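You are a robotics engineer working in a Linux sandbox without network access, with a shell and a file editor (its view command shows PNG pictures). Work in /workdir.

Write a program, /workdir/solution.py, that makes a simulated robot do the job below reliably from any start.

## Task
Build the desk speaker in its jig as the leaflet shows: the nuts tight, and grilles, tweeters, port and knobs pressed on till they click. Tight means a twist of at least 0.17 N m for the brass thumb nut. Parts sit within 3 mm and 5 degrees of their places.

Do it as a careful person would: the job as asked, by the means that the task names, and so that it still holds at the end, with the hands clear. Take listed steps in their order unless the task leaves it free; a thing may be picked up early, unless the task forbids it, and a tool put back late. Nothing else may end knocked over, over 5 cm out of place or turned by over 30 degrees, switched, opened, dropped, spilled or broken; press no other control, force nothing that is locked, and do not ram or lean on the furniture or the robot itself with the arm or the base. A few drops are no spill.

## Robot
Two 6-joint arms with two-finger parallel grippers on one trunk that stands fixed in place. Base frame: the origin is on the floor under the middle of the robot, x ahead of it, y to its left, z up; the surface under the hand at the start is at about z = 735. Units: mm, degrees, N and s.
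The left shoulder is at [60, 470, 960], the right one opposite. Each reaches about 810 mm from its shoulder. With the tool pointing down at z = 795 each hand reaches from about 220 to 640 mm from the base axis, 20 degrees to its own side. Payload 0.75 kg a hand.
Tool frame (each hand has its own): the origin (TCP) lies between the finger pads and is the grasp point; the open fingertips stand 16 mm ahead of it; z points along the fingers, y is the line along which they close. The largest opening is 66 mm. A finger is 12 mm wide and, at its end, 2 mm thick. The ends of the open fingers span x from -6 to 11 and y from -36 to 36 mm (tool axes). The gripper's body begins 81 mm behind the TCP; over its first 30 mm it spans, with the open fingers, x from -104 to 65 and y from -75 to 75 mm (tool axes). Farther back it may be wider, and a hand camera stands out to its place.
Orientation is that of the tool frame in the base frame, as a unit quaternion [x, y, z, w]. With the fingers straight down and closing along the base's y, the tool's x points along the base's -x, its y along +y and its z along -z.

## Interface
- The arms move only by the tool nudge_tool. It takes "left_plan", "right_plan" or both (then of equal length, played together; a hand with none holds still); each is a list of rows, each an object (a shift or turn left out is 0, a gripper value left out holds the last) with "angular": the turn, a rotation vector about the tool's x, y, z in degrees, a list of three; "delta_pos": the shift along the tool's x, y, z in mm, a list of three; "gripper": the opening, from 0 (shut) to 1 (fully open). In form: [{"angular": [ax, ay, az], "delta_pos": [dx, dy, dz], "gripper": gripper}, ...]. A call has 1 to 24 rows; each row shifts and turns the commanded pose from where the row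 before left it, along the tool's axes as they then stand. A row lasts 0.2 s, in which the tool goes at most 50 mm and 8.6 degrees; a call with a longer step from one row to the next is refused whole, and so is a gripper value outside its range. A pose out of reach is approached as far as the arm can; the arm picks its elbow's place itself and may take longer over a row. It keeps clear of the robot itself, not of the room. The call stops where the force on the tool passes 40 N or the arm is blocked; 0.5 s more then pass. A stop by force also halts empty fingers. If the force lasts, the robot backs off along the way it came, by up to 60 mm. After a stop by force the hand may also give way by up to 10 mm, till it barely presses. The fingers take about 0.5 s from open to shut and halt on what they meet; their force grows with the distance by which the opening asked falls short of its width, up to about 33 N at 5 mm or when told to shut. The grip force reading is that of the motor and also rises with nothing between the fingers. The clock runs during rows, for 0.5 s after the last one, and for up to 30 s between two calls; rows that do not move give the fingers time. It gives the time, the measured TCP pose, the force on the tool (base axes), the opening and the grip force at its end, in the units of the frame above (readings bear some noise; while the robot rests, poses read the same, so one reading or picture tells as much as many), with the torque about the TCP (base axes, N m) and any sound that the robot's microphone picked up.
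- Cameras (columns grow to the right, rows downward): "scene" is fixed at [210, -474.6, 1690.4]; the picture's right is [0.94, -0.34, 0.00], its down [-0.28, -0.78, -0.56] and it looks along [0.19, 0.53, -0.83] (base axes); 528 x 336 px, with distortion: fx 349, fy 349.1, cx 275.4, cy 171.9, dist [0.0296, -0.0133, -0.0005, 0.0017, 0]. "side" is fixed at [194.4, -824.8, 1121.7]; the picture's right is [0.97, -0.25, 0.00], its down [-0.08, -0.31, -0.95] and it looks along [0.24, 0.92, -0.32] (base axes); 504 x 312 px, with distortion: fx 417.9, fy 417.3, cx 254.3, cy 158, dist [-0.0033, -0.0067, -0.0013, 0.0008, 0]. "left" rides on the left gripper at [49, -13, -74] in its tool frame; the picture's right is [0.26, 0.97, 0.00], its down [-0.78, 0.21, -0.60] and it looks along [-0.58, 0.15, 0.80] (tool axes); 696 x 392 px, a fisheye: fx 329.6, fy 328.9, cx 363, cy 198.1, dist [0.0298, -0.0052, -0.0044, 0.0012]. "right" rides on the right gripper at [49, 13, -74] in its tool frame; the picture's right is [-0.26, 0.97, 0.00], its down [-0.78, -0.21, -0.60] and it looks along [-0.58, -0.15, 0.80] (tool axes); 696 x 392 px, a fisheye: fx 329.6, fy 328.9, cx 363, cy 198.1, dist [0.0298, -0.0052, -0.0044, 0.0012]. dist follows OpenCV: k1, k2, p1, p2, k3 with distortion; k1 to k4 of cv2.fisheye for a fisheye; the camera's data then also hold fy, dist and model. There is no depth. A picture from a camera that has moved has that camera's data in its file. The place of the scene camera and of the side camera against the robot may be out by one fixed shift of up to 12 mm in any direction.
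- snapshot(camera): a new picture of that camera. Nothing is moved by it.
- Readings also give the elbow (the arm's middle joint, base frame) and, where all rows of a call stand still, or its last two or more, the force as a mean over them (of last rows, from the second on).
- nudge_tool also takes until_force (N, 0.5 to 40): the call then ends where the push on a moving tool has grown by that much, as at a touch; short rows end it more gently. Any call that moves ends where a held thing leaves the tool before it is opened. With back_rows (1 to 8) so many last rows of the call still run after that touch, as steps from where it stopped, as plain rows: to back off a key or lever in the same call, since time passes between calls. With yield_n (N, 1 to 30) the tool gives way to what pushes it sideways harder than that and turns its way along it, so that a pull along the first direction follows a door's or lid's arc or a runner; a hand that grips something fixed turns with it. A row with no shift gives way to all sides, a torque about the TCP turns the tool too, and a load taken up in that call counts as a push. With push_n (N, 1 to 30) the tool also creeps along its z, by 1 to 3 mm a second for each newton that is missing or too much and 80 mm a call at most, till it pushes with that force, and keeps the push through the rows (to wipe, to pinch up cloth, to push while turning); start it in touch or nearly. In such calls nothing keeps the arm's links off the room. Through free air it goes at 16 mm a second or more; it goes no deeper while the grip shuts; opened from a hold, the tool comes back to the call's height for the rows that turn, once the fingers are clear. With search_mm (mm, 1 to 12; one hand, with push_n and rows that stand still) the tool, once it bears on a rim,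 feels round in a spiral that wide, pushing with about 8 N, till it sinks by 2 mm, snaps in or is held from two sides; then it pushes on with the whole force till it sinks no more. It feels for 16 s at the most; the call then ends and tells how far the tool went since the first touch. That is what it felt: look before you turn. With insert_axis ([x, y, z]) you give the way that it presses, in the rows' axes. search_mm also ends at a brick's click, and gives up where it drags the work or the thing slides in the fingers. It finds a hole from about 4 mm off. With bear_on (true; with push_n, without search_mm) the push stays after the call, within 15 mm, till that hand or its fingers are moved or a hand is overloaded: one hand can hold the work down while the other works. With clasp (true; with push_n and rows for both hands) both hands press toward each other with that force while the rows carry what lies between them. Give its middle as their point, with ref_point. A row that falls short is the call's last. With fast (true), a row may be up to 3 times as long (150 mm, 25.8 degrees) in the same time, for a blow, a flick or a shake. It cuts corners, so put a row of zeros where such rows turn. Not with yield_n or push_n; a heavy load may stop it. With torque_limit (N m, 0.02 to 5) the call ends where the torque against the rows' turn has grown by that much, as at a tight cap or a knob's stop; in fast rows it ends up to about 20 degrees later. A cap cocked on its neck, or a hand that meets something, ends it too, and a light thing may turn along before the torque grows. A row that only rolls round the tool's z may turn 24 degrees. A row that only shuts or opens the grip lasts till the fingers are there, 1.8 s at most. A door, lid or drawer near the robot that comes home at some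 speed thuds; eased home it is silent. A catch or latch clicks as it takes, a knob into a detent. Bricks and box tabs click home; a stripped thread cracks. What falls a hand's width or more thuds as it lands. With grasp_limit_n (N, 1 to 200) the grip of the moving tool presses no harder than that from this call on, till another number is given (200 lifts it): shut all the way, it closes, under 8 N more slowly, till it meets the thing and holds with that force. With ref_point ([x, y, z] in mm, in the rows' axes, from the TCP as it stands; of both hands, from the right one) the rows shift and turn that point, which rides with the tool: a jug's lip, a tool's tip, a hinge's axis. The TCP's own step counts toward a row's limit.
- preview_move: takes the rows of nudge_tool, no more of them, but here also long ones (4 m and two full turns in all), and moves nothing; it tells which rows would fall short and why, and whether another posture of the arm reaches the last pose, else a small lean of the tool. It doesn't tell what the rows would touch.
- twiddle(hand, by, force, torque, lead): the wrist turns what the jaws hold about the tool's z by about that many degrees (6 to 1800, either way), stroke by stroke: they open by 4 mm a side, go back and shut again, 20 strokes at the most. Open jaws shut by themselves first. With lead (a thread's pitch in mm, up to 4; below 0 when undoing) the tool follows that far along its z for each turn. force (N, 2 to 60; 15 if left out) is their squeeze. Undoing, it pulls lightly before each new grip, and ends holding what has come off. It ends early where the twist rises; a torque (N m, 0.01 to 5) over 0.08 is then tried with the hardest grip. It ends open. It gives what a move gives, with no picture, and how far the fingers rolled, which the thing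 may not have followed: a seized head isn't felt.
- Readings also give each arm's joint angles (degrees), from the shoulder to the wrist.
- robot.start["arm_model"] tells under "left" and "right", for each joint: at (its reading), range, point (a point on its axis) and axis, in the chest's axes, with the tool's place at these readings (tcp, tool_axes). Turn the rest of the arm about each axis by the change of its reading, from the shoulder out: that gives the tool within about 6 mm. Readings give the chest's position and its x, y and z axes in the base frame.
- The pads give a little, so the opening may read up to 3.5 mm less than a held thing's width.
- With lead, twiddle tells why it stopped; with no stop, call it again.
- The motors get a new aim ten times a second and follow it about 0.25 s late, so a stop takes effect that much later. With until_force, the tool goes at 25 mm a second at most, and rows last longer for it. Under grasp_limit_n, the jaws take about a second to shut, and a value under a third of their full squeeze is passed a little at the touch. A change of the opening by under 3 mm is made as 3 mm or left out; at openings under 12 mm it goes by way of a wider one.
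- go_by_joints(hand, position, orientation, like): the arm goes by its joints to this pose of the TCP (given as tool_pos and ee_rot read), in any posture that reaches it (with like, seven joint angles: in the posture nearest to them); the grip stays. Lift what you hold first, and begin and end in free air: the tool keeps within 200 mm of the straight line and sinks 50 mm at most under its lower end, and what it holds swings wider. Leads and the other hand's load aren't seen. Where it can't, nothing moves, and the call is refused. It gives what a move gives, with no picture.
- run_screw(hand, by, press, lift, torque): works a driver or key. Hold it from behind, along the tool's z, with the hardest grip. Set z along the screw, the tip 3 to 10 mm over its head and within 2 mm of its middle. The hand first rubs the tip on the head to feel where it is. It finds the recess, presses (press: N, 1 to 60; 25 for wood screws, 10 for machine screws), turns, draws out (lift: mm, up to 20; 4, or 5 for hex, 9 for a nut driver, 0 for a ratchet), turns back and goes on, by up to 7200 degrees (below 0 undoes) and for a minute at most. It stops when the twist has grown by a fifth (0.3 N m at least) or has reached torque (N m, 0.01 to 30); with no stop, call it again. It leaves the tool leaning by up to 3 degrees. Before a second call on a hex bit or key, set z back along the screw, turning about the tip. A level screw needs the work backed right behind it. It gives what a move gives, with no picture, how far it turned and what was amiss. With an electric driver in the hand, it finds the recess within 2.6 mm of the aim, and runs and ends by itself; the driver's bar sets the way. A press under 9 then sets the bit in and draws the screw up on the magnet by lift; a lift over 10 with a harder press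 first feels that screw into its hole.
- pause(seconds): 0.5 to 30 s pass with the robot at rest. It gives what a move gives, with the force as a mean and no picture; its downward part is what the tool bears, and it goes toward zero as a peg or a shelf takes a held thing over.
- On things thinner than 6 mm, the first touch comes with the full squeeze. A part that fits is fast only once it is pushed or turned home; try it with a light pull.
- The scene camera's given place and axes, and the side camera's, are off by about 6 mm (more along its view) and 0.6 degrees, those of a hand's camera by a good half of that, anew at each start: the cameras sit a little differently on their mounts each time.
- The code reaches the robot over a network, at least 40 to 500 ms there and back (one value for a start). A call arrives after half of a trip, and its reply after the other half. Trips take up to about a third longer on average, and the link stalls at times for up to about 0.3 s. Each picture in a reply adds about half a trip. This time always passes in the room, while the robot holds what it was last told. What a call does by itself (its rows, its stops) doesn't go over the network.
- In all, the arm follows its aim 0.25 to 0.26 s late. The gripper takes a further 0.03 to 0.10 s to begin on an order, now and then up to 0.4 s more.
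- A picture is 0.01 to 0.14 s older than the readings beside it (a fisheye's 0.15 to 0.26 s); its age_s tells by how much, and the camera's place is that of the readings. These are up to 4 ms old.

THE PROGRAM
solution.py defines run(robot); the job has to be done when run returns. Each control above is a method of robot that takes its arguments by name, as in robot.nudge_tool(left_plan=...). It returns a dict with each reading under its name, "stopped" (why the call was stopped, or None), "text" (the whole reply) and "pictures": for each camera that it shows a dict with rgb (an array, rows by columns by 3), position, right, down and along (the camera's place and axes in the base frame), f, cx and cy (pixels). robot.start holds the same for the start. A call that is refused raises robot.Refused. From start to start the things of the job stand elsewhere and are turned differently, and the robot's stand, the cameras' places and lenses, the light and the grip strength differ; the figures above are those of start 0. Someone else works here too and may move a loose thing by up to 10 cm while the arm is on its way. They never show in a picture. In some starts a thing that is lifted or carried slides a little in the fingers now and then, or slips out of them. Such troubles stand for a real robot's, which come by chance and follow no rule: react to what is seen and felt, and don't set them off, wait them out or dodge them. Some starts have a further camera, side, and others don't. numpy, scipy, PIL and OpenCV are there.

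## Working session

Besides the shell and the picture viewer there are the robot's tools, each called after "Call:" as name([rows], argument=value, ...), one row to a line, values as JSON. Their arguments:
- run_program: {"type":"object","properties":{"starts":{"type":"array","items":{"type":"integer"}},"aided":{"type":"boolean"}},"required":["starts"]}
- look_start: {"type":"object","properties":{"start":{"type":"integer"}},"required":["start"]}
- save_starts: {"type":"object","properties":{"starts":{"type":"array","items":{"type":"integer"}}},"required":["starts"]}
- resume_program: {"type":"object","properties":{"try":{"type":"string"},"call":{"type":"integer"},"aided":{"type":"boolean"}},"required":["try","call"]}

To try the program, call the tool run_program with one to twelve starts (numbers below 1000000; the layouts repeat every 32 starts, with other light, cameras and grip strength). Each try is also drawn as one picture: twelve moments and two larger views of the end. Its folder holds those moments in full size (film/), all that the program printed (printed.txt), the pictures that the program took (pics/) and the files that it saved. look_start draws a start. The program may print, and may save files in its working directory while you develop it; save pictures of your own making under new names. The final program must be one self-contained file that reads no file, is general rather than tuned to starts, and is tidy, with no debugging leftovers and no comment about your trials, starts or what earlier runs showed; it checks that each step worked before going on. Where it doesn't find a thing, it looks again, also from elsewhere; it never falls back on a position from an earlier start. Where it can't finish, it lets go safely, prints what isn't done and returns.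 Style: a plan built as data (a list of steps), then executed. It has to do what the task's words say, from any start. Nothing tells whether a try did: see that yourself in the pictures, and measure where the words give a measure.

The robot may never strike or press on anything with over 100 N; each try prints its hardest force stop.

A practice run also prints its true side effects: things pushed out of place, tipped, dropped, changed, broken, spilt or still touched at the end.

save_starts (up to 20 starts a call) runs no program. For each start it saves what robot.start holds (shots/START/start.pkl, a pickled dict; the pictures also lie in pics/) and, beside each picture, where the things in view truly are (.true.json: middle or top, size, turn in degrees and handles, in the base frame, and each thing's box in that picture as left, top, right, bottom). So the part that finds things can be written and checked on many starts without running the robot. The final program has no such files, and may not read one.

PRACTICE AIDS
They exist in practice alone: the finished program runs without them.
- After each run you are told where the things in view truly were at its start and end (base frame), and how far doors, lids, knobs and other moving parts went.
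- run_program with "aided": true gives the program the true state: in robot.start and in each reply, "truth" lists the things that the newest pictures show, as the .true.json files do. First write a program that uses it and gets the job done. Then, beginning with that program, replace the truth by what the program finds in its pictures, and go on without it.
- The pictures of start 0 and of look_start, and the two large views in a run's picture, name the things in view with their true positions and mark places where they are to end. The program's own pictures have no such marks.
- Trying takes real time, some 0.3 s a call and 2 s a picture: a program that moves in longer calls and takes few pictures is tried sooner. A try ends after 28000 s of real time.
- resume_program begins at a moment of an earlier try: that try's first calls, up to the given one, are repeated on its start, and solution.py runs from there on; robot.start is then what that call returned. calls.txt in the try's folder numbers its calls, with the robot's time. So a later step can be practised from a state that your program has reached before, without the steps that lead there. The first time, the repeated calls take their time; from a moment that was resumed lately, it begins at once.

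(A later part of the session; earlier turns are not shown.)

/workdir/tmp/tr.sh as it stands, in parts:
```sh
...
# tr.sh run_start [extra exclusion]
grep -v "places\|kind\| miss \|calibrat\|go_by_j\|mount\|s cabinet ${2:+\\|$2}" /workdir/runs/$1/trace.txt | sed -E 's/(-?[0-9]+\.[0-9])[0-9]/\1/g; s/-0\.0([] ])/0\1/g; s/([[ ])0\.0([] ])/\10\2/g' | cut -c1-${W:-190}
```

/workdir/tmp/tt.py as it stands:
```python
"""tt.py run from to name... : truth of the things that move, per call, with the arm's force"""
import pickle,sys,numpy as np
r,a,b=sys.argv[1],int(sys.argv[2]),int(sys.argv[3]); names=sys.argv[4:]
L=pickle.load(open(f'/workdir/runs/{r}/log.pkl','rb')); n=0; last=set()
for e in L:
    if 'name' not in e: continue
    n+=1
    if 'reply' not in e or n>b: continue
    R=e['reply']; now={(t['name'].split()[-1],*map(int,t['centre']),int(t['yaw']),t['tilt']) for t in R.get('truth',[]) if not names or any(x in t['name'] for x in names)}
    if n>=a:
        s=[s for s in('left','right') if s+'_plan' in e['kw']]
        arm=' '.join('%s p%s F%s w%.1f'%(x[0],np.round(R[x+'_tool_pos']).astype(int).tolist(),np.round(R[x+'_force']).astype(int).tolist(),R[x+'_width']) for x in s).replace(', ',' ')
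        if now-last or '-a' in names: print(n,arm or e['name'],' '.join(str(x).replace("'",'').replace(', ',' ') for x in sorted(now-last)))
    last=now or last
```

Call:
run_program(starts=[0,2,6,7,11,12,13,14,15,19,21,26], aided=true)

```text
start 0: the program ran to its end; ended at 901 s after 451 calls; force stops 0; side effects: ds nut0 is still touched; picture: runs/017_start0/film.png
truly, at the start (base frame, mm): battery pack middle [319.0, 266.0, 744.0], turned 20.0 degrees; control amplifier middle [321.0, 65.0, 775.0], turned -80.0 degrees; ply divider middle [548.0, 385.0, 770.0], turned -90.0 degrees; damping pad middle [545.0, 579.0, 749.0], turned 102.0 degrees; ply divider middle [592.0, 385.0, 770.0], turned -90.0 degrees; damping pad middle [541.0, 491.0, 749.0], turned -81.0 degrees; front baffle middle [410.0, 458.0, 759.0], turned -90.0 degrees; full range driver middle [528.0, -330.0, 751.0], turned -145.0 degrees; full range driver middle [341.0, -150.0, 751.0], turned -66.0 degrees; brass thumb nut middle [355.0, -9.0, 741.0], turned -10.0 degrees; brass thumb nut middle [402.0, -45.0, 741.0], turned -98.0 degrees; brass thumb nut middle [403.0, -278.0, 741.0], turned 38.0 degrees; brass thumb nut middle [344.0, -84.0, 741.0], turned -163.0 degrees; driver grille middle [301.0, -252.0, 742.0], turned -19.0 degrees; driver grille middle [458.0, -125.0, 742.0], turned 176.0 degrees; small tweeter middle [500.0, -223.0, 747.0], turned -67.0 degrees
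truly, at the end (base frame, mm): battery pack middle [319.0, 266.0, 744.0], turned 20.0 degrees; control amplifier middle [362.0, 136.0, 775.0], turned -75.0 degrees; ply divider middle [548.0, 385.0, 770.0], turned -90.0 degrees; damping pad middle [480.0, 47.0, 758.0], turned 90.0 degrees; ply divider middle [592.0, 385.0, 770.0], turned -90.0 degrees; damping pad middle [541.0, 491.0, 749.0], turned -81.0 degrees; front baffle middle [480.0, 131.0, 809.0], turned -90.0 degrees; full range driver middle [528.0, -330.0, 751.0], turned -145.0 degrees; full range driver middle [341.0, -150.0, 751.0], turned -66.0 degrees; brass thumb nut middle [429.0, 251.0, 821.0], turned 158.0 degrees; brass thumb nut middle [402.0, -45.0, 741.0], turned -98.0 degrees; brass thumb nut middle [403.0, -278.0, 741.0], turned 38.0 degrees; brass thumb nut middle [344.0, -84.0, 741.0], turned -163.0 degrees; driver grille middle [301.0, -252.0, 742.0], turned -19.0 degrees; driver grille middle [458.0, -125.0, 742.0], turned 176.0 degrees; small tweeter middle [500.0, -223.0, 747.0], turned -67.0 degrees
in tighten
    if arms.play(Motion(arms, side).to(T @ upright(0, 0, 0, -angle) @ self.hold.G).rest(1)):
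       ~~~~~~~~~^^^^^^^^^^^^^^^^^^^^^^^^^^^^^^^^^^^^^^^^^^^^^^^^^^^^^^^^^^^^^^^^^^^^^^^^^^^
  File "solution.py", line 1073, in play
    self.call("nudge_tool", **options, **{
    ~~~~~~~~~^^^^^^^^^^^^^^^^^^^^^^^^^^^^^
        motion.side + "_plan": motion.rows[first:first + MOST_ROWS] for motion in motions})
        ^^^^^^^^^^^^^^^^^^^^^^^^^^^^^^^^^^^^^^^^^^^^^^^^^^^^^^^^^^^^^^^^^^^^^^^^^^^^^^^^^^^
  File "solution.py", line 1048, in call
    self.reply = getattr(self.robot, control)(**arguments)
                 ~~~~~~~~~~~~~~~~~~~~~~~~~~~~^^^^^^^^^^^^^
  File "solution.py", line 2516, in call
    if _STATE["time"] > _STATE.get("limit", 2900): raise RuntimeError("time limit")
                                                   ^^^^^^^^^^^^^^^^^^^^^^^^^^^^^^^^
RuntimeError: time limit

robot 901 s, real 2002 s, 452 calls

start 2: the program ran to its end; ended at 398 s after 176 calls; force stops 0; side effects: none; picture: runs/017_start2/film.png
truly, at the start (base frame, mm): battery pack middle [338.0, 158.0, 744.0], turned 105.0 degrees; control amplifier middle [370.0, 28.0, 775.0], turned -17.0 degrees; ply divider middle [598.0, 335.0, 770.0], turned -90.0 degrees; damping pad middle [621.0, 547.0, 749.0], turned -29.0 degrees; ply divider middle [642.0, 335.0, 770.0], turned -90.0 degrees; damping pad middle [615.0, 444.0, 749.0], turned -81.0 degrees; front baffle middle [460.0, 408.0, 759.0], turned -90.0 degrees; full range driver middle [334.0, -217.0, 751.0], turned 80.0 degrees; full range driver middle [584.0, -315.0, 751.0], turned 88.0 degrees; brass thumb nut middle [646.0, 79.0, 741.0], turned 171.0 degrees; brass thumb nut middle [418.0, 156.0, 741.0], turned 8.0 degrees; brass thumb nut middle [469.0, -174.0, 741.0], turned 83.0 degrees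; brass thumb nut middle [396.0, -267.0, 741.0], turned 4.0 degrees; driver grille middle [609.0, -122.0, 742.0], turned 170.0 degrees; driver grille middle [366.0, -338.0, 742.0], turned -122.0 degrees; small tweeter middle [470.0, -102.0, 747.0], turned -143.0 degrees
truly, at the end (base frame, mm): battery pack middle [338.0, 158.0, 744.0], turned 105.0 degrees; control amplifier middle [371.0, 25.0, 775.0], turned -17.0 degrees; ply divider middle [530.0, 38.0, 774.0], turned 0.0 degrees; damping pad middle [621.0, 547.0, 749.0], turned -29.0 degrees; ply divider middle [642.0, 335.0, 770.0], turned -90.0 degrees; damping pad middle [615.0, 444.0, 749.0], turned -81.0 degrees; front baffle middle [531.0, 80.0, 809.0], turned -90.0 degrees; full range driver middle [334.0, -217.0, 751.0], turned 80.0 degrees; full range driver middle [584.0, -315.0, 751.0], turned 88.0 degrees; brass thumb nut middle [650.0, 256.0, 741.0], turned 158.0 degrees; brass thumb nut middle [481.0, 200.0, 820.0], turned 88.0 degrees; brass thumb nut middle [469.0, -174.0, 741.0], turned 83.0 degrees; brass thumb nut middle [396.0, -267.0, 741.0], turned 4.0 degrees; driver grille middle [609.0, -122.0, 742.0], turned 170.0 degrees; driver grille middle [366.0, -338.0, 742.0], turned -122.0 degrees; small tweeter middle [470.0, -102.0, 747.0], turned -143.0 degrees
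the pad is out of reach
robot 398 s, real 931 s, 176 calls

start 6: the program ran to its end; ended at 829 s after 398 calls; force stops 2, the hardest at 40 N; side effects: none; picture: runs/017_start6/film.png
truly, at the start (base frame, mm): battery pack middle [336.0, 148.0, 744.0], turned 89.0 degrees; control amplifier middle [394.0, 58.0, 775.0], turned 143.0 degrees; ply divider middle [598.0, 285.0, 770.0], turned -90.0 degrees; damping pad middle [590.0, 486.0, 749.0], turned -34.0 degrees; ply divider middle [642.0, 285.0, 770.0], turned -90.0 degrees; damping pad middle [631.0, 392.0, 749.0], turned -87.0 degrees; front baffle middle [460.0, 358.0, 759.0], turned -90.0 degrees; full range driver middle [324.0, -67.0, 751.0], turned 68.0 degrees; full range driver middle [406.0, -430.0, 751.0], turned 124.0 degrees; brass thumb nut middle [401.0, -250.0, 741.0], turned -57.0 degrees; brass thumb nut middle [397.0, 170.0, 741.0], turned -166.0 degrees; brass thumb nut middle [354.0, -287.0, 741.0], turned -81.0 degrees; brass thumb nut middle [587.0, -218.0, 741.0], turned 28.0 degrees; driver grille middle [509.0, -177.0, 742.0], turned 114.0 degrees; driver grille middle [608.0, -472.0, 742.0], turned -117.0 degrees; small tweeter middle [643.0, -65.0, 747.0], turned 64.0 degrees
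truly, at the end (base frame, mm): battery pack middle [336.0, 148.0, 744.0], turned 89.0 degrees; control amplifier middle [395.0, 59.0, 775.0], turned 143.0 degrees; ply divider middle [598.0, 285.0, 770.0], turned -90.0 degrees; damping pad middle [517.0, -54.0, 766.0], turned 84.0 degrees; ply divider middle [642.0, 285.0, 770.0], turned -90.0 degrees; damping pad middle [631.0, 392.0, 749.0], turned -87.0 degrees; front baffle middle [526.0, 28.0, 814.0], turned -93.0 degrees; full range driver middle [324.0, -67.0, 751.0], turned 68.0 degrees; full range driver middle [406.0, -430.0, 751.0], turned 124.0 degrees; brass thumb nut middle [401.0, -250.0, 741.0], turned -57.0 degrees; brass thumb nut middle [480.0, 151.0, 821.0], turned -95.0 degrees; brass thumb nut middle [354.0, -287.0, 741.0], turned -81.0 degrees; brass thumb nut middle [470.0, -89.0, 830.0], turned -32.0 degrees; driver grille middle [509.0, -177.0, 742.0], turned 114.0 degrees; driver grille middle [608.0, -472.0, 742.0], turned -117.0 degrees; small tweeter middle [644.0, -160.0, 747.0], turned 62.0 degrees
robot 828 s, real 1715 s, 398 calls

start 7: the program ran to its end; ended at 705 s after 292 calls; force stops 0; side effects: none; picture: runs/017_start7/film.png
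truly, at the start (base frame, mm): battery pack middle [348.0, 116.0, 744.0], turned 177.0 degrees; control amplifier middle [288.0, 324.0, 775.0], turned -146.0 degrees; ply divider middle [548.0, 335.0, 770.0], turned -90.0 degrees; damping pad middle [549.0, 521.0, 749.0], turned -99.0 degrees; ply divider middle [592.0, 335.0, 770.0], turned -90.0 degrees; damping pad middle [571.0, 440.0, 749.0], turned -82.0 degrees; front baffle middle [410.0, 408.0, 759.0], turned -90.0 degrees; full range driver middle [513.0, -128.0, 751.0], turned 18.0 degrees; full range driver middle [430.0, -234.0, 751.0], turned 35.0 degrees; brass thumb nut middle [580.0, -49.0, 741.0], turned -96.0 degrees; brass thumb nut middle [339.0, 192.0, 741.0], turned -77.0 degrees; brass thumb nut middle [352.0, -114.0, 741.0], turned 111.0 degrees; brass thumb nut middle [559.0, -221.0, 741.0], turned 59.0 degrees; driver grille middle [420.0, -139.0, 742.0], turned -172.0 degrees; driver grille middle [565.0, -351.0, 742.0], turned 107.0 degrees; small tweeter middle [269.0, -132.0, 747.0], turned 164.0 degrees
truly, at the end (base frame, mm): battery pack middle [348.0, 116.0, 744.0], turned 177.0 degrees; control amplifier middle [290.0, 38.0, 775.0], turned -151.0 degrees; ply divider middle [548.0, 335.0, 770.0], turned -90.0 degrees; damping pad middle [480.0, -4.0, 758.0], turned 90.0 degrees; ply divider middle [592.0, 335.0, 770.0], turned -90.0 degrees; damping pad middle [571.0, 440.0, 749.0], turned -82.0 degrees; front baffle middle [480.0, 81.0, 809.0], turned -90.0 degrees; full range driver middle [513.0, -128.0, 751.0], turned 18.0 degrees; full range driver middle [430.0, -234.0, 751.0], turned 35.0 degrees; brass thumb nut middle [582.0, -111.0, 741.0], turned -113.0 degrees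; brass thumb nut middle [431.0, 201.0, 820.0], turned -2.0 degrees; brass thumb nut middle [430.0, -39.0, 820.0], turned -155.0 degrees; brass thumb nut middle [559.0, -221.0, 741.0], turned 59.0 degrees; driver grille middle [420.0, -139.0, 742.0], turned -172.0 degrees; driver grille middle [565.0, -351.0, 742.0], turned 107.0 degrees; small tweeter middle [269.0, -132.0, 747.0], turned 164.0 degrees
robot 704 s, real 1429 s, 292 calls

start 11: the program ran to its end; ended at 594 s after 275 calls; force stops 0; side effects: none; picture: runs/017_start11/film.png
truly, at the start (base frame, mm): battery pack middle [318.0, 103.0, 744.0], turned 1.0 degrees; control amplifier middle [289.0, 13.0, 775.0], turned -175.0 degrees; ply divider middle [548.0, 335.0, 770.0], turned -90.0 degrees; damping pad middle [549.0, 531.0, 749.0], turned -177.0 degrees; ply divider middle [592.0, 335.0, 770.0], turned -90.0 degrees; damping pad middle [567.0, 441.0, 749.0], turned -96.0 degrees; front baffle middle [410.0, 408.0, 759.0], turned -90.0 degrees; full range driver middle [362.0, -205.0, 751.0], turned -64.0 degrees; full range driver middle [316.0, -114.0, 751.0], turned 24.0 degrees; brass thumb nut middle [352.0, -280.0, 741.0], turned -119.0 degrees; brass thumb nut middle [362.0, -47.0, 741.0], turned -139.0 degrees; brass thumb nut middle [391.0, -118.0, 741.0], turned -77.0 degrees; brass thumb nut middle [463.0, -308.0, 741.0], turned -135.0 degrees; driver grille middle [596.0, -365.0, 742.0], turned 27.0 degrees; driver grille middle [535.0, -265.0, 742.0], turned -176.0 degrees; small tweeter middle [595.0, 23.0, 747.0], turned 1.0 degrees
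truly, at the end (base frame, mm): battery pack middle [318.0, 103.0, 744.0], turned 1.0 degrees; control amplifier middle [286.0, 12.0, 775.0], turned -175.0 degrees; ply divider middle [548.0, 335.0, 770.0], turned -90.0 degrees; damping pad middle [478.0, -6.0, 758.0], turned 89.0 degrees; ply divider middle [592.0, 335.0, 770.0], turned -90.0 degrees; damping pad middle [567.0, 441.0, 749.0], turned -96.0 degrees; front baffle middle [479.0, 79.0, 809.0], turned -90.0 degrees; full range driver middle [317.0, -178.0, 751.0], turned -58.0 degrees; full range driver middle [316.0, -114.0, 751.0], turned 24.0 degrees; brass thumb nut middle [352.0, -280.0, 741.0], turned -119.0 degrees; brass thumb nut middle [429.0, 199.0, 820.0], turned -61.0 degrees; brass thumb nut middle [429.0, -41.0, 820.0], turned 11.0 degrees; brass thumb nut middle [463.0, -308.0, 741.0], turned -135.0 degrees; driver grille middle [596.0, -365.0, 742.0], turned 27.0 degrees; driver grille middle [535.0, -265.0, 742.0], turned -176.0 degrees; small tweeter middle [590.0, 249.0, 747.0], turned 18.0 degrees
robot 594 s, real 1339 s, 275 calls

start 12: the program ran to its end; ended at 878 s after 432 calls; force stops 0; side effects: none; picture: runs/017_start12/film.png
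truly, at the start (base frame, mm): battery pack middle [397.0, -185.0, 744.0], turned 24.0 degrees; control amplifier middle [299.0, 304.0, 775.0], turned 85.0 degrees; ply divider middle [548.0, 285.0, 770.0], turned -90.0 degrees; damping pad middle [581.0, 474.0, 749.0], turned 78.0 degrees; ply divider middle [592.0, 285.0, 770.0], turned -90.0 degrees; damping pad middle [580.0, 389.0, 749.0], turned -83.0 degrees; front baffle middle [410.0, 358.0, 759.0], turned -90.0 degrees; full range driver middle [547.0, -164.0, 751.0], turned 16.0 degrees; full range driver middle [449.0, -449.0, 751.0], turned 73.0 degrees; brass thumb nut middle [583.0, 114.0, 741.0], turned -122.0 degrees; brass thumb nut middle [290.0, -198.0, 741.0], turned -105.0 degrees; brass thumb nut middle [590.0, 56.0, 741.0], turned -76.0 degrees; brass thumb nut middle [544.0, -342.0, 741.0], turned -28.0 degrees; driver grille middle [316.0, -19.0, 742.0], turned -163.0 degrees; driver grille middle [526.0, -267.0, 742.0], turned 172.0 degrees; small tweeter middle [311.0, -308.0, 747.0], turned -104.0 degrees
truly, at the end (base frame, mm): battery pack middle [397.0, -185.0, 744.0], turned 24.0 degrees; control amplifier middle [343.0, 62.0, 775.0], turned 90.0 degrees; ply divider middle [548.0, 285.0, 770.0], turned -90.0 degrees; damping pad middle [479.0, -56.0, 758.0], turned -91.0 degrees; ply divider middle [592.0, 287.0, 770.0], turned -90.0 degrees; damping pad middle [580.0, 389.0, 749.0], turned -83.0 degrees; front baffle middle [479.0, 29.0, 809.0], turned -90.0 degrees; full range driver middle [547.0, -164.0, 751.0], turned 16.0 degrees; full range driver middle [449.0, -449.0, 751.0], turned 73.0 degrees; brass thumb nut middle [580.0, 182.0, 741.0], turned -68.0 degrees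; brass thumb nut middle [429.0, -91.0, 820.0], turned -18.0 degrees; brass thumb nut middle [429.0, 149.0, 820.0], turned 151.0 degrees; brass thumb nut middle [478.0, 258.0, 741.0], turned -101.0 degrees; driver grille middle [316.0, -19.0, 742.0], turned -163.0 degrees; driver grille middle [526.0, -267.0, 742.0], turned 172.0 degrees; small tweeter middle [311.0, -308.0, 747.0], turned -104.0 degrees
the nut could not be brought to its place
robot 878 s, real 1693 s, 432 calls

start 13: the program ran to its end; ended at 565 s after 274 calls; force stops 0; side effects: none; picture: runs/017_start13/film.png
truly, at the start (base frame, mm): battery pack middle [333.0, 344.0, 744.0], turned -6.0 degrees; control amplifier middle [388.0, 198.0, 775.0], turned 22.0 degrees; ply divider middle [598.0, 385.0, 770.0], turned -90.0 degrees; damping pad middle [622.0, 605.0, 749.0], turned 67.0 degrees; ply divider middle [642.0, 385.0, 770.0], turned -90.0 degrees; damping pad middle [631.0, 503.0, 749.0], turned -173.0 degrees; front baffle middle [460.0, 458.0, 759.0], turned -90.0 degrees; full range driver middle [491.0, -62.0, 751.0], turned 150.0 degrees; full range driver middle [515.0, -279.0, 751.0], turned -73.0 degrees; brass thumb nut middle [372.0, 28.0, 741.0], turned 82.0 degrees; brass thumb nut middle [322.0, 12.0, 741.0], turned 96.0 degrees; brass thumb nut middle [368.0, -183.0, 741.0], turned -76.0 degrees; brass thumb nut middle [567.0, -398.0, 741.0], turned -87.0 degrees; driver grille middle [590.0, -93.0, 742.0], turned -60.0 degrees; driver grille middle [593.0, -186.0, 742.0], turned -87.0 degrees; small tweeter middle [621.0, -330.0, 747.0], turned -176.0 degrees
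truly, at the end (base frame, mm): battery pack middle [333.0, 344.0, 744.0], turned -6.0 degrees; control amplifier middle [388.0, 195.0, 775.0], turned 21.0 degrees; ply divider middle [529.0, 89.0, 774.0], turned 0.0 degrees; damping pad middle [622.0, 605.0, 749.0], turned 67.0 degrees; ply divider middle [642.0, 385.0, 770.0], turned -90.0 degrees; front baffle middle [529.0, 131.0, 810.0], turned -90.0 degrees; full range driver middle [491.0, -62.0, 751.0], turned 150.0 degrees; full range driver middle [515.0, -279.0, 751.0], turned -73.0 degrees; brass thumb nut middle [479.0, 251.0, 820.0], turned -151.0 degrees; brass thumb nut middle [322.0, 12.0, 741.0], turned 96.0 degrees; brass thumb nut middle [368.0, -183.0, 741.0], turned -76.0 degrees; brass thumb nut middle [567.0, -398.0, 741.0], turned -87.0 degrees; driver grille middle [590.0, -93.0, 742.0], turned -60.0 degrees; driver grille middle [593.0, -186.0, 742.0], turned -87.0 degrees; small tweeter middle [621.0, -330.0, 747.0], turned -176.0 degrees; small tweeter middle [347.0, -59.0, 747.0], turned -86.0 degrees
the pad is out of reach
robot 565 s, real 1193 s, 274 calls

start 14: the program ran to its end; ended at 587 s after 270 calls; force stops 0; side effects: none; picture: runs/017_start14/film.png
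truly, at the start (base frame, mm): battery pack middle [404.0, 293.0, 744.0], turned 171.0 degrees; control amplifier middle [360.0, 140.0, 775.0], turned 30.0 degrees; ply divider middle [548.0, 335.0, 770.0], turned -90.0 degrees; damping pad middle [573.0, 561.0, 749.0], turned 109.0 degrees; ply divider middle [592.0, 335.0, 770.0], turned -90.0 degrees; damping pad middle [547.0, 474.0, 749.0], turned -89.0 degrees; front baffle middle [410.0, 408.0, 759.0], turned -90.0 degrees; full range driver middle [380.0, -107.0, 751.0], turned 165.0 degrees; full range driver middle [298.0, -335.0, 751.0], turned -66.0 degrees; brass thumb nut middle [296.0, -85.0, 741.0], turned 126.0 degrees; brass thumb nut middle [363.0, -314.0, 741.0], turned 6.0 degrees; brass thumb nut middle [262.0, -146.0, 741.0], turned 64.0 degrees; brass thumb nut middle [296.0, 78.0, 741.0], turned -88.0 degrees; driver grille middle [529.0, -131.0, 742.0], turned -114.0 degrees; driver grille middle [562.0, -288.0, 742.0], turned -58.0 degrees; small tweeter middle [339.0, -260.0, 747.0], turned 162.0 degrees
truly, at the end (base frame, mm): battery pack middle [454.0, 81.0, 753.0], turned 90.0 degrees; control amplifier middle [295.0, 193.0, 775.0], turned 36.0 degrees; ply divider middle [548.0, 335.0, 770.0], turned -90.0 degrees; damping pad middle [573.0, 561.0, 749.0], turned 109.0 degrees; ply divider middle [592.0, 335.0, 770.0], turned -90.0 degrees; damping pad middle [479.0, -4.0, 758.0], turned 90.0 degrees; front baffle middle [479.0, 80.0, 809.0], turned -90.0 degrees; full range driver middle [380.0, -107.0, 751.0], turned 165.0 degrees; full range driver middle [298.0, -335.0, 751.0], turned -66.0 degrees; brass thumb nut middle [296.0, -85.0, 741.0], turned 126.0 degrees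; brass thumb nut middle [363.0, -314.0, 741.0], turned 6.0 degrees; brass thumb nut middle [262.0, -146.0, 741.0], turned 64.0 degrees; brass thumb nut middle [430.0, 201.0, 820.0], turned 10.0 degrees; driver grille middle [529.0, -131.0, 742.0], turned -114.0 degrees; driver grille middle [562.0, -288.0, 742.0], turned -58.0 degrees; small tweeter middle [339.0, -260.0, 747.0], turned 162.0 degrees
robot 587 s, real 1179 s, 270 calls

start 15: the program ran to its end; ended at 515 s after 210 calls; force stops 0; side effects: none; picture: runs/017_start15/film.png
truly, at the start (base frame, mm): battery pack middle [591.0, 143.0, 744.0], turned 95.0 degrees; control amplifier middle [359.0, 175.0, 775.0], turned -23.0 degrees; ply divider middle [548.0, 335.0, 770.0], turned -90.0 degrees; damping pad middle [578.0, 543.0, 749.0], turned -92.0 degrees; ply divider middle [592.0, 335.0, 770.0], turned -90.0 degrees; damping pad middle [565.0, 438.0, 749.0], turned -88.0 degrees; front baffle middle [410.0, 408.0, 759.0], turned -90.0 degrees; full range driver middle [299.0, -199.0, 751.0], turned 114.0 degrees; full range driver middle [461.0, -228.0, 751.0], turned -55.0 degrees; brass thumb nut middle [323.0, 28.0, 741.0], turned -56.0 degrees; brass thumb nut middle [285.0, 97.0, 741.0], turned 37.0 degrees; brass thumb nut middle [373.0, -24.0, 741.0], turned 136.0 degrees; brass thumb nut middle [311.0, -391.0, 741.0], turned -127.0 degrees; driver grille middle [561.0, -255.0, 742.0], turned 1.0 degrees; driver grille middle [509.0, -380.0, 742.0], turned -158.0 degrees; small tweeter middle [290.0, -335.0, 747.0], turned 29.0 degrees
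truly, at the end (base frame, mm): battery pack middle [592.0, 235.0, 744.0], turned 90.0 degrees; control amplifier middle [361.0, 174.0, 775.0], turned -23.0 degrees; ply divider middle [548.0, 335.0, 770.0], turned -90.0 degrees; damping pad middle [578.0, 543.0, 749.0], turned -92.0 degrees; ply divider middle [592.0, 335.0, 770.0], turned -90.0 degrees; damping pad middle [565.0, 438.0, 749.0], turned -88.0 degrees; front baffle middle [480.0, 80.0, 809.0], turned -90.0 degrees; full range driver middle [299.0, -199.0, 751.0], turned 114.0 degrees; full range driver middle [461.0, -228.0, 751.0], turned -55.0 degrees; brass thumb nut middle [431.0, 201.0, 820.0], turned 63.0 degrees; brass thumb nut middle [285.0, 97.0, 741.0], turned 37.0 degrees; brass thumb nut middle [429.0, -39.0, 820.0], turned -101.0 degrees; brass thumb nut middle [311.0, -391.0, 741.0], turned -127.0 degrees; driver grille middle [561.0, -255.0, 742.0], turned 1.0 degrees; driver grille middle [509.0, -380.0, 742.0], turned -158.0 degrees; small tweeter middle [290.0, -335.0, 747.0], turned 29.0 degrees
the pad is out of reach
robot 514 s, real 1019 s, 210 calls

start 19: the program ran to its end; ended at 641 s after 269 calls; force stops 0; side effects: none; picture: runs/017_start19/film.png
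truly, at the start (base frame, mm): battery pack middle [368.0, 321.0, 744.0], turned 76.0 degrees; control amplifier middle [390.0, 156.0, 775.0], turned -137.0 degrees; ply divider middle [598.0, 335.0, 770.0], turned -90.0 degrees; damping pad middle [610.0, 529.0, 749.0], turned -64.0 degrees; ply divider middle [642.0, 335.0, 770.0], turned -90.0 degrees; damping pad middle [610.0, 448.0, 749.0], turned -86.0 degrees; front baffle middle [460.0, 408.0, 759.0], turned -90.0 degrees; full range driver middle [470.0, -133.0, 751.0], turned -134.0 degrees; full range driver middle [355.0, -93.0, 751.0], turned 163.0 degrees; brass thumb nut middle [550.0, -189.0, 741.0], turned -91.0 degrees; brass thumb nut middle [380.0, -184.0, 741.0], turned -104.0 degrees; brass thumb nut middle [634.0, 45.0, 741.0], turned 80.0 degrees; brass thumb nut middle [554.0, -342.0, 741.0], turned -87.0 degrees; driver grille middle [660.0, -394.0, 742.0], turned -77.0 degrees; driver grille middle [544.0, -253.0, 742.0], turned -77.0 degrees; small tweeter middle [448.0, -274.0, 747.0], turned -78.0 degrees
truly, at the end (base frame, mm): battery pack middle [505.0, 80.0, 753.0], turned -90.0 degrees; control amplifier middle [393.0, 156.0, 775.0], turned -138.0 degrees; ply divider middle [530.0, 39.0, 774.0], turned 0.0 degrees; damping pad middle [610.0, 529.0, 749.0], turned -64.0 degrees; ply divider middle [642.0, 335.0, 770.0], turned -90.0 degrees; damping pad middle [531.0, -5.0, 758.0], turned 89.0 degrees; front baffle middle [531.0, 80.0, 809.0], turned -90.0 degrees; full range driver middle [470.0, -133.0, 751.0], turned -134.0 degrees; full range driver middle [355.0, -93.0, 751.0], turned 163.0 degrees; brass thumb nut middle [550.0, -189.0, 741.0], turned -91.0 degrees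; brass thumb nut middle [380.0, -184.0, 741.0], turned -104.0 degrees; brass thumb nut middle [481.0, 201.0, 820.0], turned -137.0 degrees; brass thumb nut middle [554.0, -342.0, 741.0], turned -87.0 degrees; driver grille middle [660.0, -394.0, 742.0], turned -77.0 degrees; driver grille middle [544.0, -253.0, 742.0], turned -77.0 degrees; small tweeter middle [448.0, -274.0, 747.0], turned -78.0 degrees
robot 640 s, real 1330 s, 269 calls

start 21: the program ran to its end; ended at 611 s after 305 calls; force stops 0; side effects: none; picture: runs/017_start21/film.png
truly, at the start (base frame, mm): battery pack middle [292.0, 120.0, 744.0], turned -111.0 degrees; control amplifier middle [357.0, 29.0, 775.0], turned -101.0 degrees; ply divider middle [548.0, 185.0, 770.0], turned -90.0 degrees; damping pad middle [549.0, 398.0, 749.0], turned -92.0 degrees; ply divider middle [592.0, 185.0, 770.0], turned -90.0 degrees; damping pad middle [549.0, 319.0, 749.0], turned -107.0 degrees; front baffle middle [410.0, 258.0, 759.0], turned -90.0 degrees; full range driver middle [323.0, -436.0, 751.0], turned -110.0 degrees; full range driver middle [421.0, -389.0, 751.0], turned 6.0 degrees; brass thumb nut middle [308.0, -140.0, 741.0], turned 155.0 degrees; brass thumb nut middle [599.0, -56.0, 741.0], turned 18.0 degrees; brass thumb nut middle [369.0, -123.0, 741.0], turned 33.0 degrees; brass thumb nut middle [601.0, -250.0, 741.0], turned 158.0 degrees; driver grille middle [388.0, -534.0, 742.0], turned 81.0 degrees; driver grille middle [408.0, -271.0, 742.0], turned 126.0 degrees; small tweeter middle [611.0, -573.0, 747.0], turned -76.0 degrees
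truly, at the end (base frame, mm): battery pack middle [292.0, 120.0, 744.0], turned -111.0 degrees; control amplifier middle [357.0, 30.0, 775.0], turned -100.0 degrees; ply divider middle [548.0, 185.0, 770.0], turned -90.0 degrees; damping pad middle [549.0, 398.0, 749.0], turned -92.0 degrees; ply divider middle [592.0, 185.0, 770.0], turned -90.0 degrees; damping pad middle [477.0, -156.0, 758.0], turned 89.0 degrees; front baffle middle [479.0, -72.0, 809.0], turned -90.0 degrees; full range driver middle [323.0, -436.0, 751.0], turned -110.0 degrees; full range driver middle [421.0, -389.0, 751.0], turned 6.0 degrees; brass thumb nut middle [393.0, 30.0, 743.0], turned 80.0 degrees; brass thumb nut middle [604.0, -261.0, 741.0], turned 22.0 degrees; brass thumb nut middle [429.0, -191.0, 820.0], turned 165.0 degrees; brass thumb nut middle [601.0, -284.0, 741.0], turned 158.0 degrees; driver grille middle [388.0, -534.0, 742.0], turned 81.0 degrees; driver grille middle [408.0, -271.0, 742.0], turned 126.0 degrees; small tweeter middle [611.0, -573.0, 747.0], turned -76.0 degrees
the nut is out of reach
the nut could not be brought to its place
robot 611 s, real 1204 s, 305 calls

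start 26: the program ran to its end; ended at 696 s after 299 calls; force stops 0; side effects: none; picture: runs/017_start26/film.png
truly, at the start (base frame, mm): battery pack middle [345.0, 317.0, 744.0], turned -41.0 degrees; control amplifier middle [375.0, -12.0, 775.0], turned -119.0 degrees; ply divider middle [598.0, 285.0, 770.0], turned -90.0 degrees; damping pad middle [638.0, 481.0, 749.0], turned -90.0 degrees; ply divider middle [642.0, 285.0, 770.0], turned -90.0 degrees; damping pad middle [587.0, 416.0, 749.0], turned -88.0 degrees; front baffle middle [460.0, 358.0, 759.0], turned -90.0 degrees; full range driver middle [649.0, 84.0, 751.0], turned 107.0 degrees; full range driver middle [411.0, -268.0, 751.0], turned -128.0 degrees; brass thumb nut middle [649.0, -196.0, 741.0], turned 35.0 degrees; brass thumb nut middle [348.0, 139.0, 741.0], turned 45.0 degrees; brass thumb nut middle [388.0, -156.0, 741.0], turned -122.0 degrees; brass thumb nut middle [507.0, -203.0, 741.0], turned -68.0 degrees; driver grille middle [432.0, -402.0, 742.0], turned 177.0 degrees; driver grille middle [600.0, -343.0, 742.0], turned 127.0 degrees; small tweeter middle [650.0, -80.0, 747.0], turned 170.0 degrees
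truly, at the end (base frame, mm): battery pack middle [345.0, 317.0, 744.0], turned -41.0 degrees; control amplifier middle [562.0, 30.0, 784.0], turned -90.0 degrees; ply divider middle [598.0, 285.0, 770.0], turned -90.0 degrees; damping pad middle [638.0, 481.0, 749.0], turned -90.0 degrees; ply divider middle [642.0, 285.0, 770.0], turned -90.0 degrees; damping pad middle [531.0, -54.0, 758.0], turned 89.0 degrees; front baffle middle [531.0, 30.0, 809.0], turned -90.0 degrees; full range driver middle [651.0, 184.0, 751.0], turned 113.0 degrees; full range driver middle [411.0, -268.0, 751.0], turned -128.0 degrees; brass thumb nut middle [649.0, -196.0, 741.0], turned 35.0 degrees; brass thumb nut middle [481.0, 150.0, 820.0], turned -177.0 degrees; brass thumb nut middle [388.0, -156.0, 741.0], turned -122.0 degrees; brass thumb nut middle [507.0, -203.0, 741.0], turned -68.0 degrees; driver grille middle [432.0, -402.0, 742.0], turned 177.0 degrees; driver grille middle [600.0, -343.0, 742.0], turned 127.0 degrees; small tweeter middle [650.0, -163.0, 747.0], turned 165.0 degrees
robot 696 s, real 1405 s, 299 calls
```

```bash
cd /workdir/tmp; cat cs.sh; W=150 ./cs.sh 017 "LEG|LOST|TROUBLE|FAILED|SWEEP|lacking" 0 2 6 7 11 12 13 14 15 19 21 26
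```

```text
#!/bin/bash
# cs.sh run kindregex starts...
r=$1; k=$2; shift; shift
for s in "$@"; do echo "== $s"; python ct.py ${r}_start$s | grep -E "^[0-9]+ [0-9]+s ($k)" | sed -E 's/\|[0-9]+ corner in[^|]*\|//g; s/ \[[-0-9. ]*\] (-?[0-9.]+) \[[-0-9. ]*\] (-?[0-9.]+) / y\1>\2 /; s/\|[0-9]+ far end \[[-0-9.]* [-0-9.]* ([-0-9.]*)\]\|/far\1/g; s/\|[0-9]+ swing ([0-9.]*) ([0-9]*) \[[-0-9.]* [-0-9.]* [-0-9.]* [-0-9.]* ([-0-9.]*) [-0-9.]*\]\|/sw(\1 \2 \3)/g; s/\|[0-9]+ squared \[[-0-9.]* [-0-9.]* ([-0-9.]*)[^|]*\|/SQ\1/g; s/\|[0-9]+ settle \[([-0-9.]* [-0-9.]* [-0-9.]*)[^|]*\|/se(\1)/g' | cut -c1-${W:-1100}; done
== 0
== 2
== 6
== 7
== 11
== 12
== 13
== 14
== 15
== 19
== 21
== 26
```

```bash
cd /workdir/tmp; for s in 0 2 6 7 11 12 13 14 15 19 21 26; do echo == $s; grep -E "^[0-9]+ [0-9]+s (LEG|LOST|TROUBLE|FAILED|SWEEP|lacking \[')" ../runs/017_start$s/trace.txt | sed -E 's/\[[-0-9. ]*\] (-?[0-9.]+)$/\1/; s/ LEG//; s/([0-9])\.[0-9]+/\1/g' | cut -c1-110 | tr '\n' '|'; echo; done
```

```text
== 0
18 31s SWEEP 1 90 [120 -123] 270 [('knob', [600, 314])]|18 31s amplifier 20 sweep left 26 0 [324 66 735] -139 -60|22 72s LOST amplifier it is not where it was|25 78s amplifier 20 sweep left 26 0 [363 143 735] -104 -29|70 174s pad 4 bed_down left 8 0 [542 581 735] 12 0|113 249s baffle 3 lay_in left 8 0 [409 461 755] -89 -89|139 295s nut 3 screw_on left 0 240 [358 -6 735] -0 90|170 362s LOST nut it is not on its stud|174 370s nut 3 screw_on left 0 240 [430 346 735] -15 90|200 425s LOST nut it is not on its stud|204 433s nut 3 screw_on left 0 240 [429 255 810] -30 90|234 498s LOST nut it is not on its stud|238 506s nut 3 screw_on left 0 240 [431 255 810] -30 90|268 563s LOST nut it is not on its stud|272 570s nut 3 screw_on left 0 240 [430 255 810] -30 90|
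== 2
18 31s SWEEP 1 180 [118 -50] 186 [('nut', [646, 258])]|18 31s amplifier 15 sweep left 40 0 [367 29 735] -107 1|59 148s divider 1 slide_in left 8 0 [596 338 740] -89 -0|83 198s FAILED pad the pad is out of reach|83 198s baffle 3 lay_in left 8 0 [458 409 755] -89 -90|108 245s nut 3 screw_on left 0 240 [417 159 735] 0 89|
== 6
18 30s SWEEP -1 180 [114 -39] 111 [('tweeter', [639, -160])]|18 30s amplifier 21 sweep right 34 0 [385 59 735] 98 45|57 136s pad 15 set_down left 28 0 [576 491 735] 56 -60|73 171s pad 4 bed_down right 8 0 [358 -142 735] 120 0|129 269s baffle 4 lay_in left 24 0 [451 361 755] -89 -89|155 316s nut 3 screw_on left 0 225 [387 173 735] -45 75|231 480s nut 3 screw_on right 0 240 [583 -215 735] -15 165|236 490s LOST nut it is not where it was|239 496s nut 3 screw_on right 0 240 [553 -267 733] 30 165|273 569s LOST nut it is not on its stud|277 577s nut 3 screw_on right 0 240 [474 -84 814] 45 165|311 648s LOST nut it is not on its stud|318 660s nut 3 screw_on right 0 240 [474 -85 818] 45 165|
== 7
18 34s SWEEP -1 180 [114 -79] 72 [('nut', [587, -114])]|18 34s amplifier 18 set_down left 0 0 [293 322 735] -56 -60|36 103s amplifier 12 sweep right 40 0 [297 40 735] 120 -1|82 206s pad 10 set_down left 0 0 [555 512 735] -10 -60|98 244s pad 5 bed_down right 8 0 [296 -60 735] 120 -0|133 314s baffle 3 lay_in left 8 0 [415 406 755] -89 -90|160 368s nut 3 screw_on left 0 225 [345 190 735] -30 74|226 533s nut 3 screw_on right 0 225 [358 -115 735] 45 164|
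== 11
18 30s SWEEP 1 0 [115 -111] 240 [('tweeter', [590, 257])]|18 30s amplifier 21 sweep left 30 0 [284 14 735] -129 -44|60 144s pad 19 bed_down left 24 0 [539 533 735] 94 -0|111 236s baffle 3 lay_in left 8 0 [403 411 755] -89 -89|135 278s nut 4 screw_on left 8 225 [359 -44 735] -15 75|197 428s nut 3 screw_on right 0 225 [389 -116 735] 45 165|
== 12
18 30s SWEEP 1 180 [114 -23] 138 [('nut', [595, 177]), ('nut', [588, 201])]|18 30s amplifier 15 sweep left 40 0 [304 299 735] -6 1|21 67s LOST amplifier it is not where it was|24 71s amplifier 19 set_down left 0 0 [305 299 736] -5 -0|41 109s amplifier 13 sweep left 40 0 [344 59 735] -0 1|82 186s pad 9 set_down left 16 0 [588 462 735] -14 -90|98 220s pad 2 bed_down right 0 0 [295 -120 735] 90 -0|131 280s baffle 3 lay_in left 16 0 [416 353 755] -90 -90|155 326s nut 8 set_down right 0 0 [545 -350 735] 15 15|171 360s nut 3 screw_on left 0 225 [294 41 735] 0 74|199 422s LOST nut it is not on its stud|202 428s nut 8 screw_on left 8 225 [583 175 735] 15 74|205 434s LOST nut it is not where it was|208 439s nut 23 screw_on left -10 225 [609 175 734] -165 74|273 597s nut 4 screw_on right 0 240 [291 -203 735] 45 164|331 728s LOST nut it is not on its stud|336 736s nut 3 screw_on right 0 240 [432 -96 815] 45 164|343 749s LOST nut it slipped out of the fingers|347 753s nut 3 screw_on right 0 240 [431 -96 815] 45 164|354 765s LOST nut it slipped out of the fingers|358 769s nut 3 screw_on right 0 240 [430 -97 815] 45 164|365 781s LOST nut it slipped out of the fingers|372 789s nut 3 screw_on right 0 240 [431 -97 814] 45 164|379 802s LOST nut it slipped out of the fingers|386 810s nut 3 screw_on right 0 240 [432 -96 814] 45 164|393 822s LOST nut it slipped out of the fingers|397 826s nut 3 screw_on right 0 240 [431 -97 814] 45 164|404 838s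 LOST nut it slipped out of the fingers|408 842s nut 3 screw_on right 0 240 [430 -98 815] 45 164|415 853s LOST nut it slipped out of the fingers|419 857s nut 3 screw_on right 0 240 [430 -98 814] 45 164|426 869s LOST nut it slipped out of the fingers|430 873s FAILED nut the nut could not be brought to its place|
== 13
18 31s SWEEP 1 180 [114 -128] 282 [('knob', [629, 318])]|18 31s amplifier 22 sweep left 34 0 [386 195 735] -113 -45|62 150s divider 0 slide_in left 0 0 [597 382 740] -90 -0|93 210s pad 18 bed_down left 24 0 [627 497 735] -83 -1|167 347s TROUBLE pad it sits askew|167 347s FAILED pad the pad is out of reach|167 347s baffle 2 lay_in left 8 0 [460 451 755] -90 -90|194 394s nut 3 screw_on left 0 240 [363 23 735] -60 89|
== 14
18 31s lacking ['battery']|18 31s baffle 5 set_down left 8 0 [401 411 755] 90 90|40 107s SWEEP -1 90 [120 -68] 87 [('tweeter', [585, -110])]|40 107s amplifier 20 sweep right 30 0 [353 142 735] 60 29|42 121s LOST amplifier it is not where it was|46 130s amplifier 23 sweep right 34 0 [288 194 735] 66 29|87 221s battery 2 lay_in left 0 0 [396 296 735] -8 -89|108 262s pad 9 set_down left 0 0 [538 477 735] 0 -90|124 296s pad 4 bed_down right 8 0 [283 -0 735] 90 0|176 387s baffle 2 lay_in left 0 0 [404 475 752] -89 -89|201 433s nut 3 screw_on left 0 225 [288 80 735] -60 75|
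== 15
18 32s SWEEP 1 180 [114 -9] 102 [('battery', [590, 236])]|18 32s amplifier 9 sweep left 20 0 [358 176 735] -113 1|58 147s FAILED pad the pad is out of reach|58 147s baffle 3 lay_in left 8 0 [410 408 755] -89 -89|81 194s nut 3 screw_on left 0 225 [322 27 735] -60 75|149 348s nut 4 screw_on right 8 195 [374 -24 735] -0 150|
== 19
18 35s SWEEP 1 180 [114 -85] 222 [('nut', [635, 255])]|18 35s amplifier 23 sweep left 42 0 [389 156 735] 73 -60|63 170s battery 14 lay_in left 24 0 [366 318 735] 75 -86|87 224s divider 2 slide_in left 16 0 [599 335 740] -89 0|118 288s pad 24 set_down left 0 0 [609 445 735] 3 -60|132 323s pad 19 bed_down right 24 0 [341 79 735] 120 -0|162 386s baffle 3 lay_in left 16 0 [460 404 755] -89 -89|190 444s nut 7 screw_on left 20 240 [640 253 735] -75 90|
== 21
18 30s SWEEP -1 0 [120 63] 216 [('nut', [600, -266]), ('nut', [601, -291])]|18 30s amplifier 14 sweep right 40 0 [359 26 735] -11 -2|61 146s pad 6 set_down left 0 0 [553 307 735] -15 -90|76 179s pad 1 bed_down right 0 0 [291 -22 735] 90 -0|102 227s baffle 13 lay_in left 36 0 [412 256 755] -90 -90|127 274s nut 6 screw_on left 24 180 [308 -141 735] -90 44|152 329s LOST nut it is not on its stud|159 340s FAILED nut the nut is out of reach|159 340s nut 3 screw_on right 0 225 [369 -124 735] -0 149|211 470s LOST nut it is not on its stud|215 477s nut 3 screw_on right 0 225 [429 -193 815] 30 149|222 489s LOST nut it slipped out of the fingers|226 494s nut 3 screw_on right 0 225 [427 -194 815] 30 149|233 506s LOST nut it slipped out of the fingers|237 510s nut 3 screw_on right 0 225 [428 -194 815] 30 149|244 522s LOST nut it slipped out of the fingers|248 526s nut 3 screw_on right 0 225 [428 -194 815] 30 149|255 538s LOST nut it slipped out of the fingers|259 542s nut 3 screw_on right 0 225 [427 -194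 815] 30 149|266 554s LOST nut it slipped out of the fingers|270 558s nut 3 screw_on right 0 225 [428 -195 815] 30 149|277 570s LOST nut it slipped out of the fingers|281 574s nut 3 screw_on right 0 225 [428 -194 815] 30 149|288 586s LOST nut it slipped out of the fingers|292 590s nut 3 screw_on right 0 225 [427 -194 815] 30 149|299 602s LOST nut it slipped out of the fingers|303 606s FAILED nut the nut could not be brought to its place|
== 26
18 33s SWEEP -1 -90 [121 -61] 93 [('tweeter', [650, -164])]|18 33s amplifier 20 sweep right 30 0 [374 -11 735] 105 44|59 147s SWEEP 1 90 [120 -5] 120 [('driver', [651, 192])]|59 147s amplifier 21 sweep left 34 0 [373 -12 733] -134 -14|101 247s amplifier 6 lay_in left 32 0 [376 -12 734] -29 -0|110 273s LOST amplifier the fingers did not get hold of it|114 283s amplifier 13 set_down left 8 0 [410 55 735] -24 -120|131 331s amplifier 6 lay_in left 32 0 [341 -42 735] -120 -0|152 373s pad 9 set_down left 0 0 [590 413 735] 1 -90|166 405s pad 4 bed_down right 8 0 [340 40 735] 90 -0|194 460s baffle 4 lay_in left 24 0 [463 358 755] -90 -90|219 511s nut 3 screw_on left 0 225 [347 139 735] -45 74|223 520s LOST nut it is not where it was|226 525s nut 3 screw_on left 0 225 [349 139 733] -90 74|
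```

```bash
cd /workdir/tmp; sed -n '/^13[9] .*LEG/,/^204 /p' ../runs/017_start0/trace.txt | grep -v " host \| places " | cut -c1-140 | head -60; python tt.py 017_start0 148 172 nut | cut -c1-200
```

```text
139 295s LEG nut 3.55 screw_on left 0 240 [358.8 -6.20 735.0] -0.00 [431.9 253.3 813.0] 90.61
141 302s sight nut 0.97 94 0.82 [0.36 1.22 1.24 0.12 -0.25 -0.00]
143 304s sight nut 0.89 85 0.81 [0.03 0.42 -0.03 0.12 0.04 0.00]
144 307s down [0.32 0.51 -0.22]
145 309s shut 24.20 6.70 [-0.01 -0.69 0.96]
149 317s held nut 0.89 56 [-0.22 0.07 -0.52 -0.03 0.12 -0.00] 0.89 [-0.20 0.07 -0.57 -0.02 0.29 -0.00]
149 317s line up [0.60 -2.04 -15.8 0.41 0.14 0.23]
151 319s held nut 0.87 55 [0.03 0.01 -0.09 -0.01 0.14 -0.00] 0.89 [0.06 -0.00 -0.15 -0.01 0.26 0.00]
151 319s line up [0.41 -0.27 1.36 -0.38 -0.39 -0.25]
152 321s settle [1.22 -0.73 1.81 0.03 -0.02 0.06]
153 323s settle [0.21 -0.47 0.35 -0.08 -0.08 -0.10]
156 328s dropped [-1.12 -0.08 5.29 0.08 0.03 -0.11] 23.20
157 329s lean [-1.07 -0.14 4.97 -0.19 0.26 -0.10]
158 332s scrub 0 0.92 2.33 4.25 [0.06 -0.31 -0.28]
159 334s scrub 1.50 -0.62 -3.37 4.77 [0.12 0.30 -0.28]
160 337s scrub 0 -0.04 2.40 3.23 [-0.02 -0.19 -0.37]
161 339s SAID nudge_tool stopped in row 10 (left hand): the held thing left the tool; the commanded pose is now the measured one stopped in 
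161 339s first stroke 240 [-0.53 -2.09 0.39 0.13 -0.59 -164.0] 0.04
168 354s seated nut 0.16 15 0.12 [-0.47 1.33 -0.66 -0.03 0.14 -0.00]
169 360s stroke 0.39 0.04 [-2.66 2.67 -1.62 0.33 0.59 120.5] 5.30
170 362s LOST nut it is not on its stud
174 370s look for nut [430.6 252.6 812.7] True [430.6 346.0 735.9]
174 370s LEG nut 3.91 screw_on left 0 240 [430.6 346.0 735.9] -15.00 [431.9 253.3 813.0] 90.61
176 373s sight nut 0.88 85 0.60 [0.90 -0.13 -1.26 0.05 -0.23 -0.00]
178 376s sight nut 0.72 69 0.53 [0.83 -0.38 -1.56 -0.07 -0.06 -0.00]
179 379s down [-0.69 0.06 -0.21]
180 381s shut 23.70 6.70 [-1.09 0.06 -0.23]
184 389s held nut 0.81 52 [-0.65 0.10 1.16 -0.01 0.08 0.00] 0.83 [-0.70 0.13 1.29 0.04 0.02 0.00]
184 389s line up [3.15 -1.80 -12.7 0.13 -0.17 0.13]
186 391s held nut 0.81 52 [-0.04 -0.02 0.06 0.01 0.05 0.00] 0.83 [-0.04 -0.02 0.05 0.02 0.17 0.00]
186 391s line up [0.50 0.42 0.55 -0.10 -0.18 -0.12]
187 394s settle [0.20 -0.55 -0.54 0.10 0.17 0.13]
190 398s dropped [1.43 1.28 5.91 -0.02 -0.26 0.12] 21.60
191 399s lean [1.38 1.52 5.85 0.14 0.01 0.32]
192 402s scrub 0 1.02 2.90 5.52 [-0.24 -0.15 0.20]
193 404s scrub 1.50 3.21 -3.46 5.04 [0.44 0.35 -0.02]
194 407s scrub 0 -0.58 2.68 4.91 [-0.14 -0.10 0.12]
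195 409s scrub -1.50 0.03 -1.51 6.40 [0.37 -0.23 -0.02]
196 413s first stroke 240 [-5.42 2.51 4.38 1.04 -0.03 120.5] 0.07
198 417s seated nut 0.80 60 0.62 [-0.57 -0.29 -7.81 0.21 -0.20 -0.00]
199 423s stroke -1.08 0.02 [1.22 -1.47 5.53 -0.96 0.02 120.1] 12.70
200 425s LOST nut it is not on its stud
148 l p[431 255 863] F[8 -5 -2] w24.2 (nut 431 250 851 81 1)
150 l p[432 254 846] F[-2 2 1] w24.2 (nut 432 248 833 81 0)
152 l p[434 253 845] F[3 -1 0] w24.2 (nut 433 247 833 81 0)
153 l p[432 253 844] F[8 -4 -2] w24.2 (nut 433 247 831 81 1)
154 l p[433 254 844] F[-2 2 -1] w28.3 (nut 432 241 824 68 47)
156 l p[431 254 838] F[-3 2 3] w23.2 (nut 431 241 824 69 46)
158 l p[435 254 837] F[-8 3 1] w23.0 (nut 435 240 824 67 44)
159 l p[429 255 838] F[9 -6 -1] w22.8 (nut 429 241 825 66 41)
160 l p[434 253 836] F[-6 4 1] w22.8 (nut 435 238 823 66 39)
161 l p[433 243 834] F[-4 2 -1] w11.0 (nut 424 262 820 -26 0)
162 l p[433 245 834] F[-2 1 -1] w35.2 (nut 423 262 820 -27 0)
169 l p[426 248 832] F[5 -3 0] w5.3 (nut 433 341 741 45 180)
```

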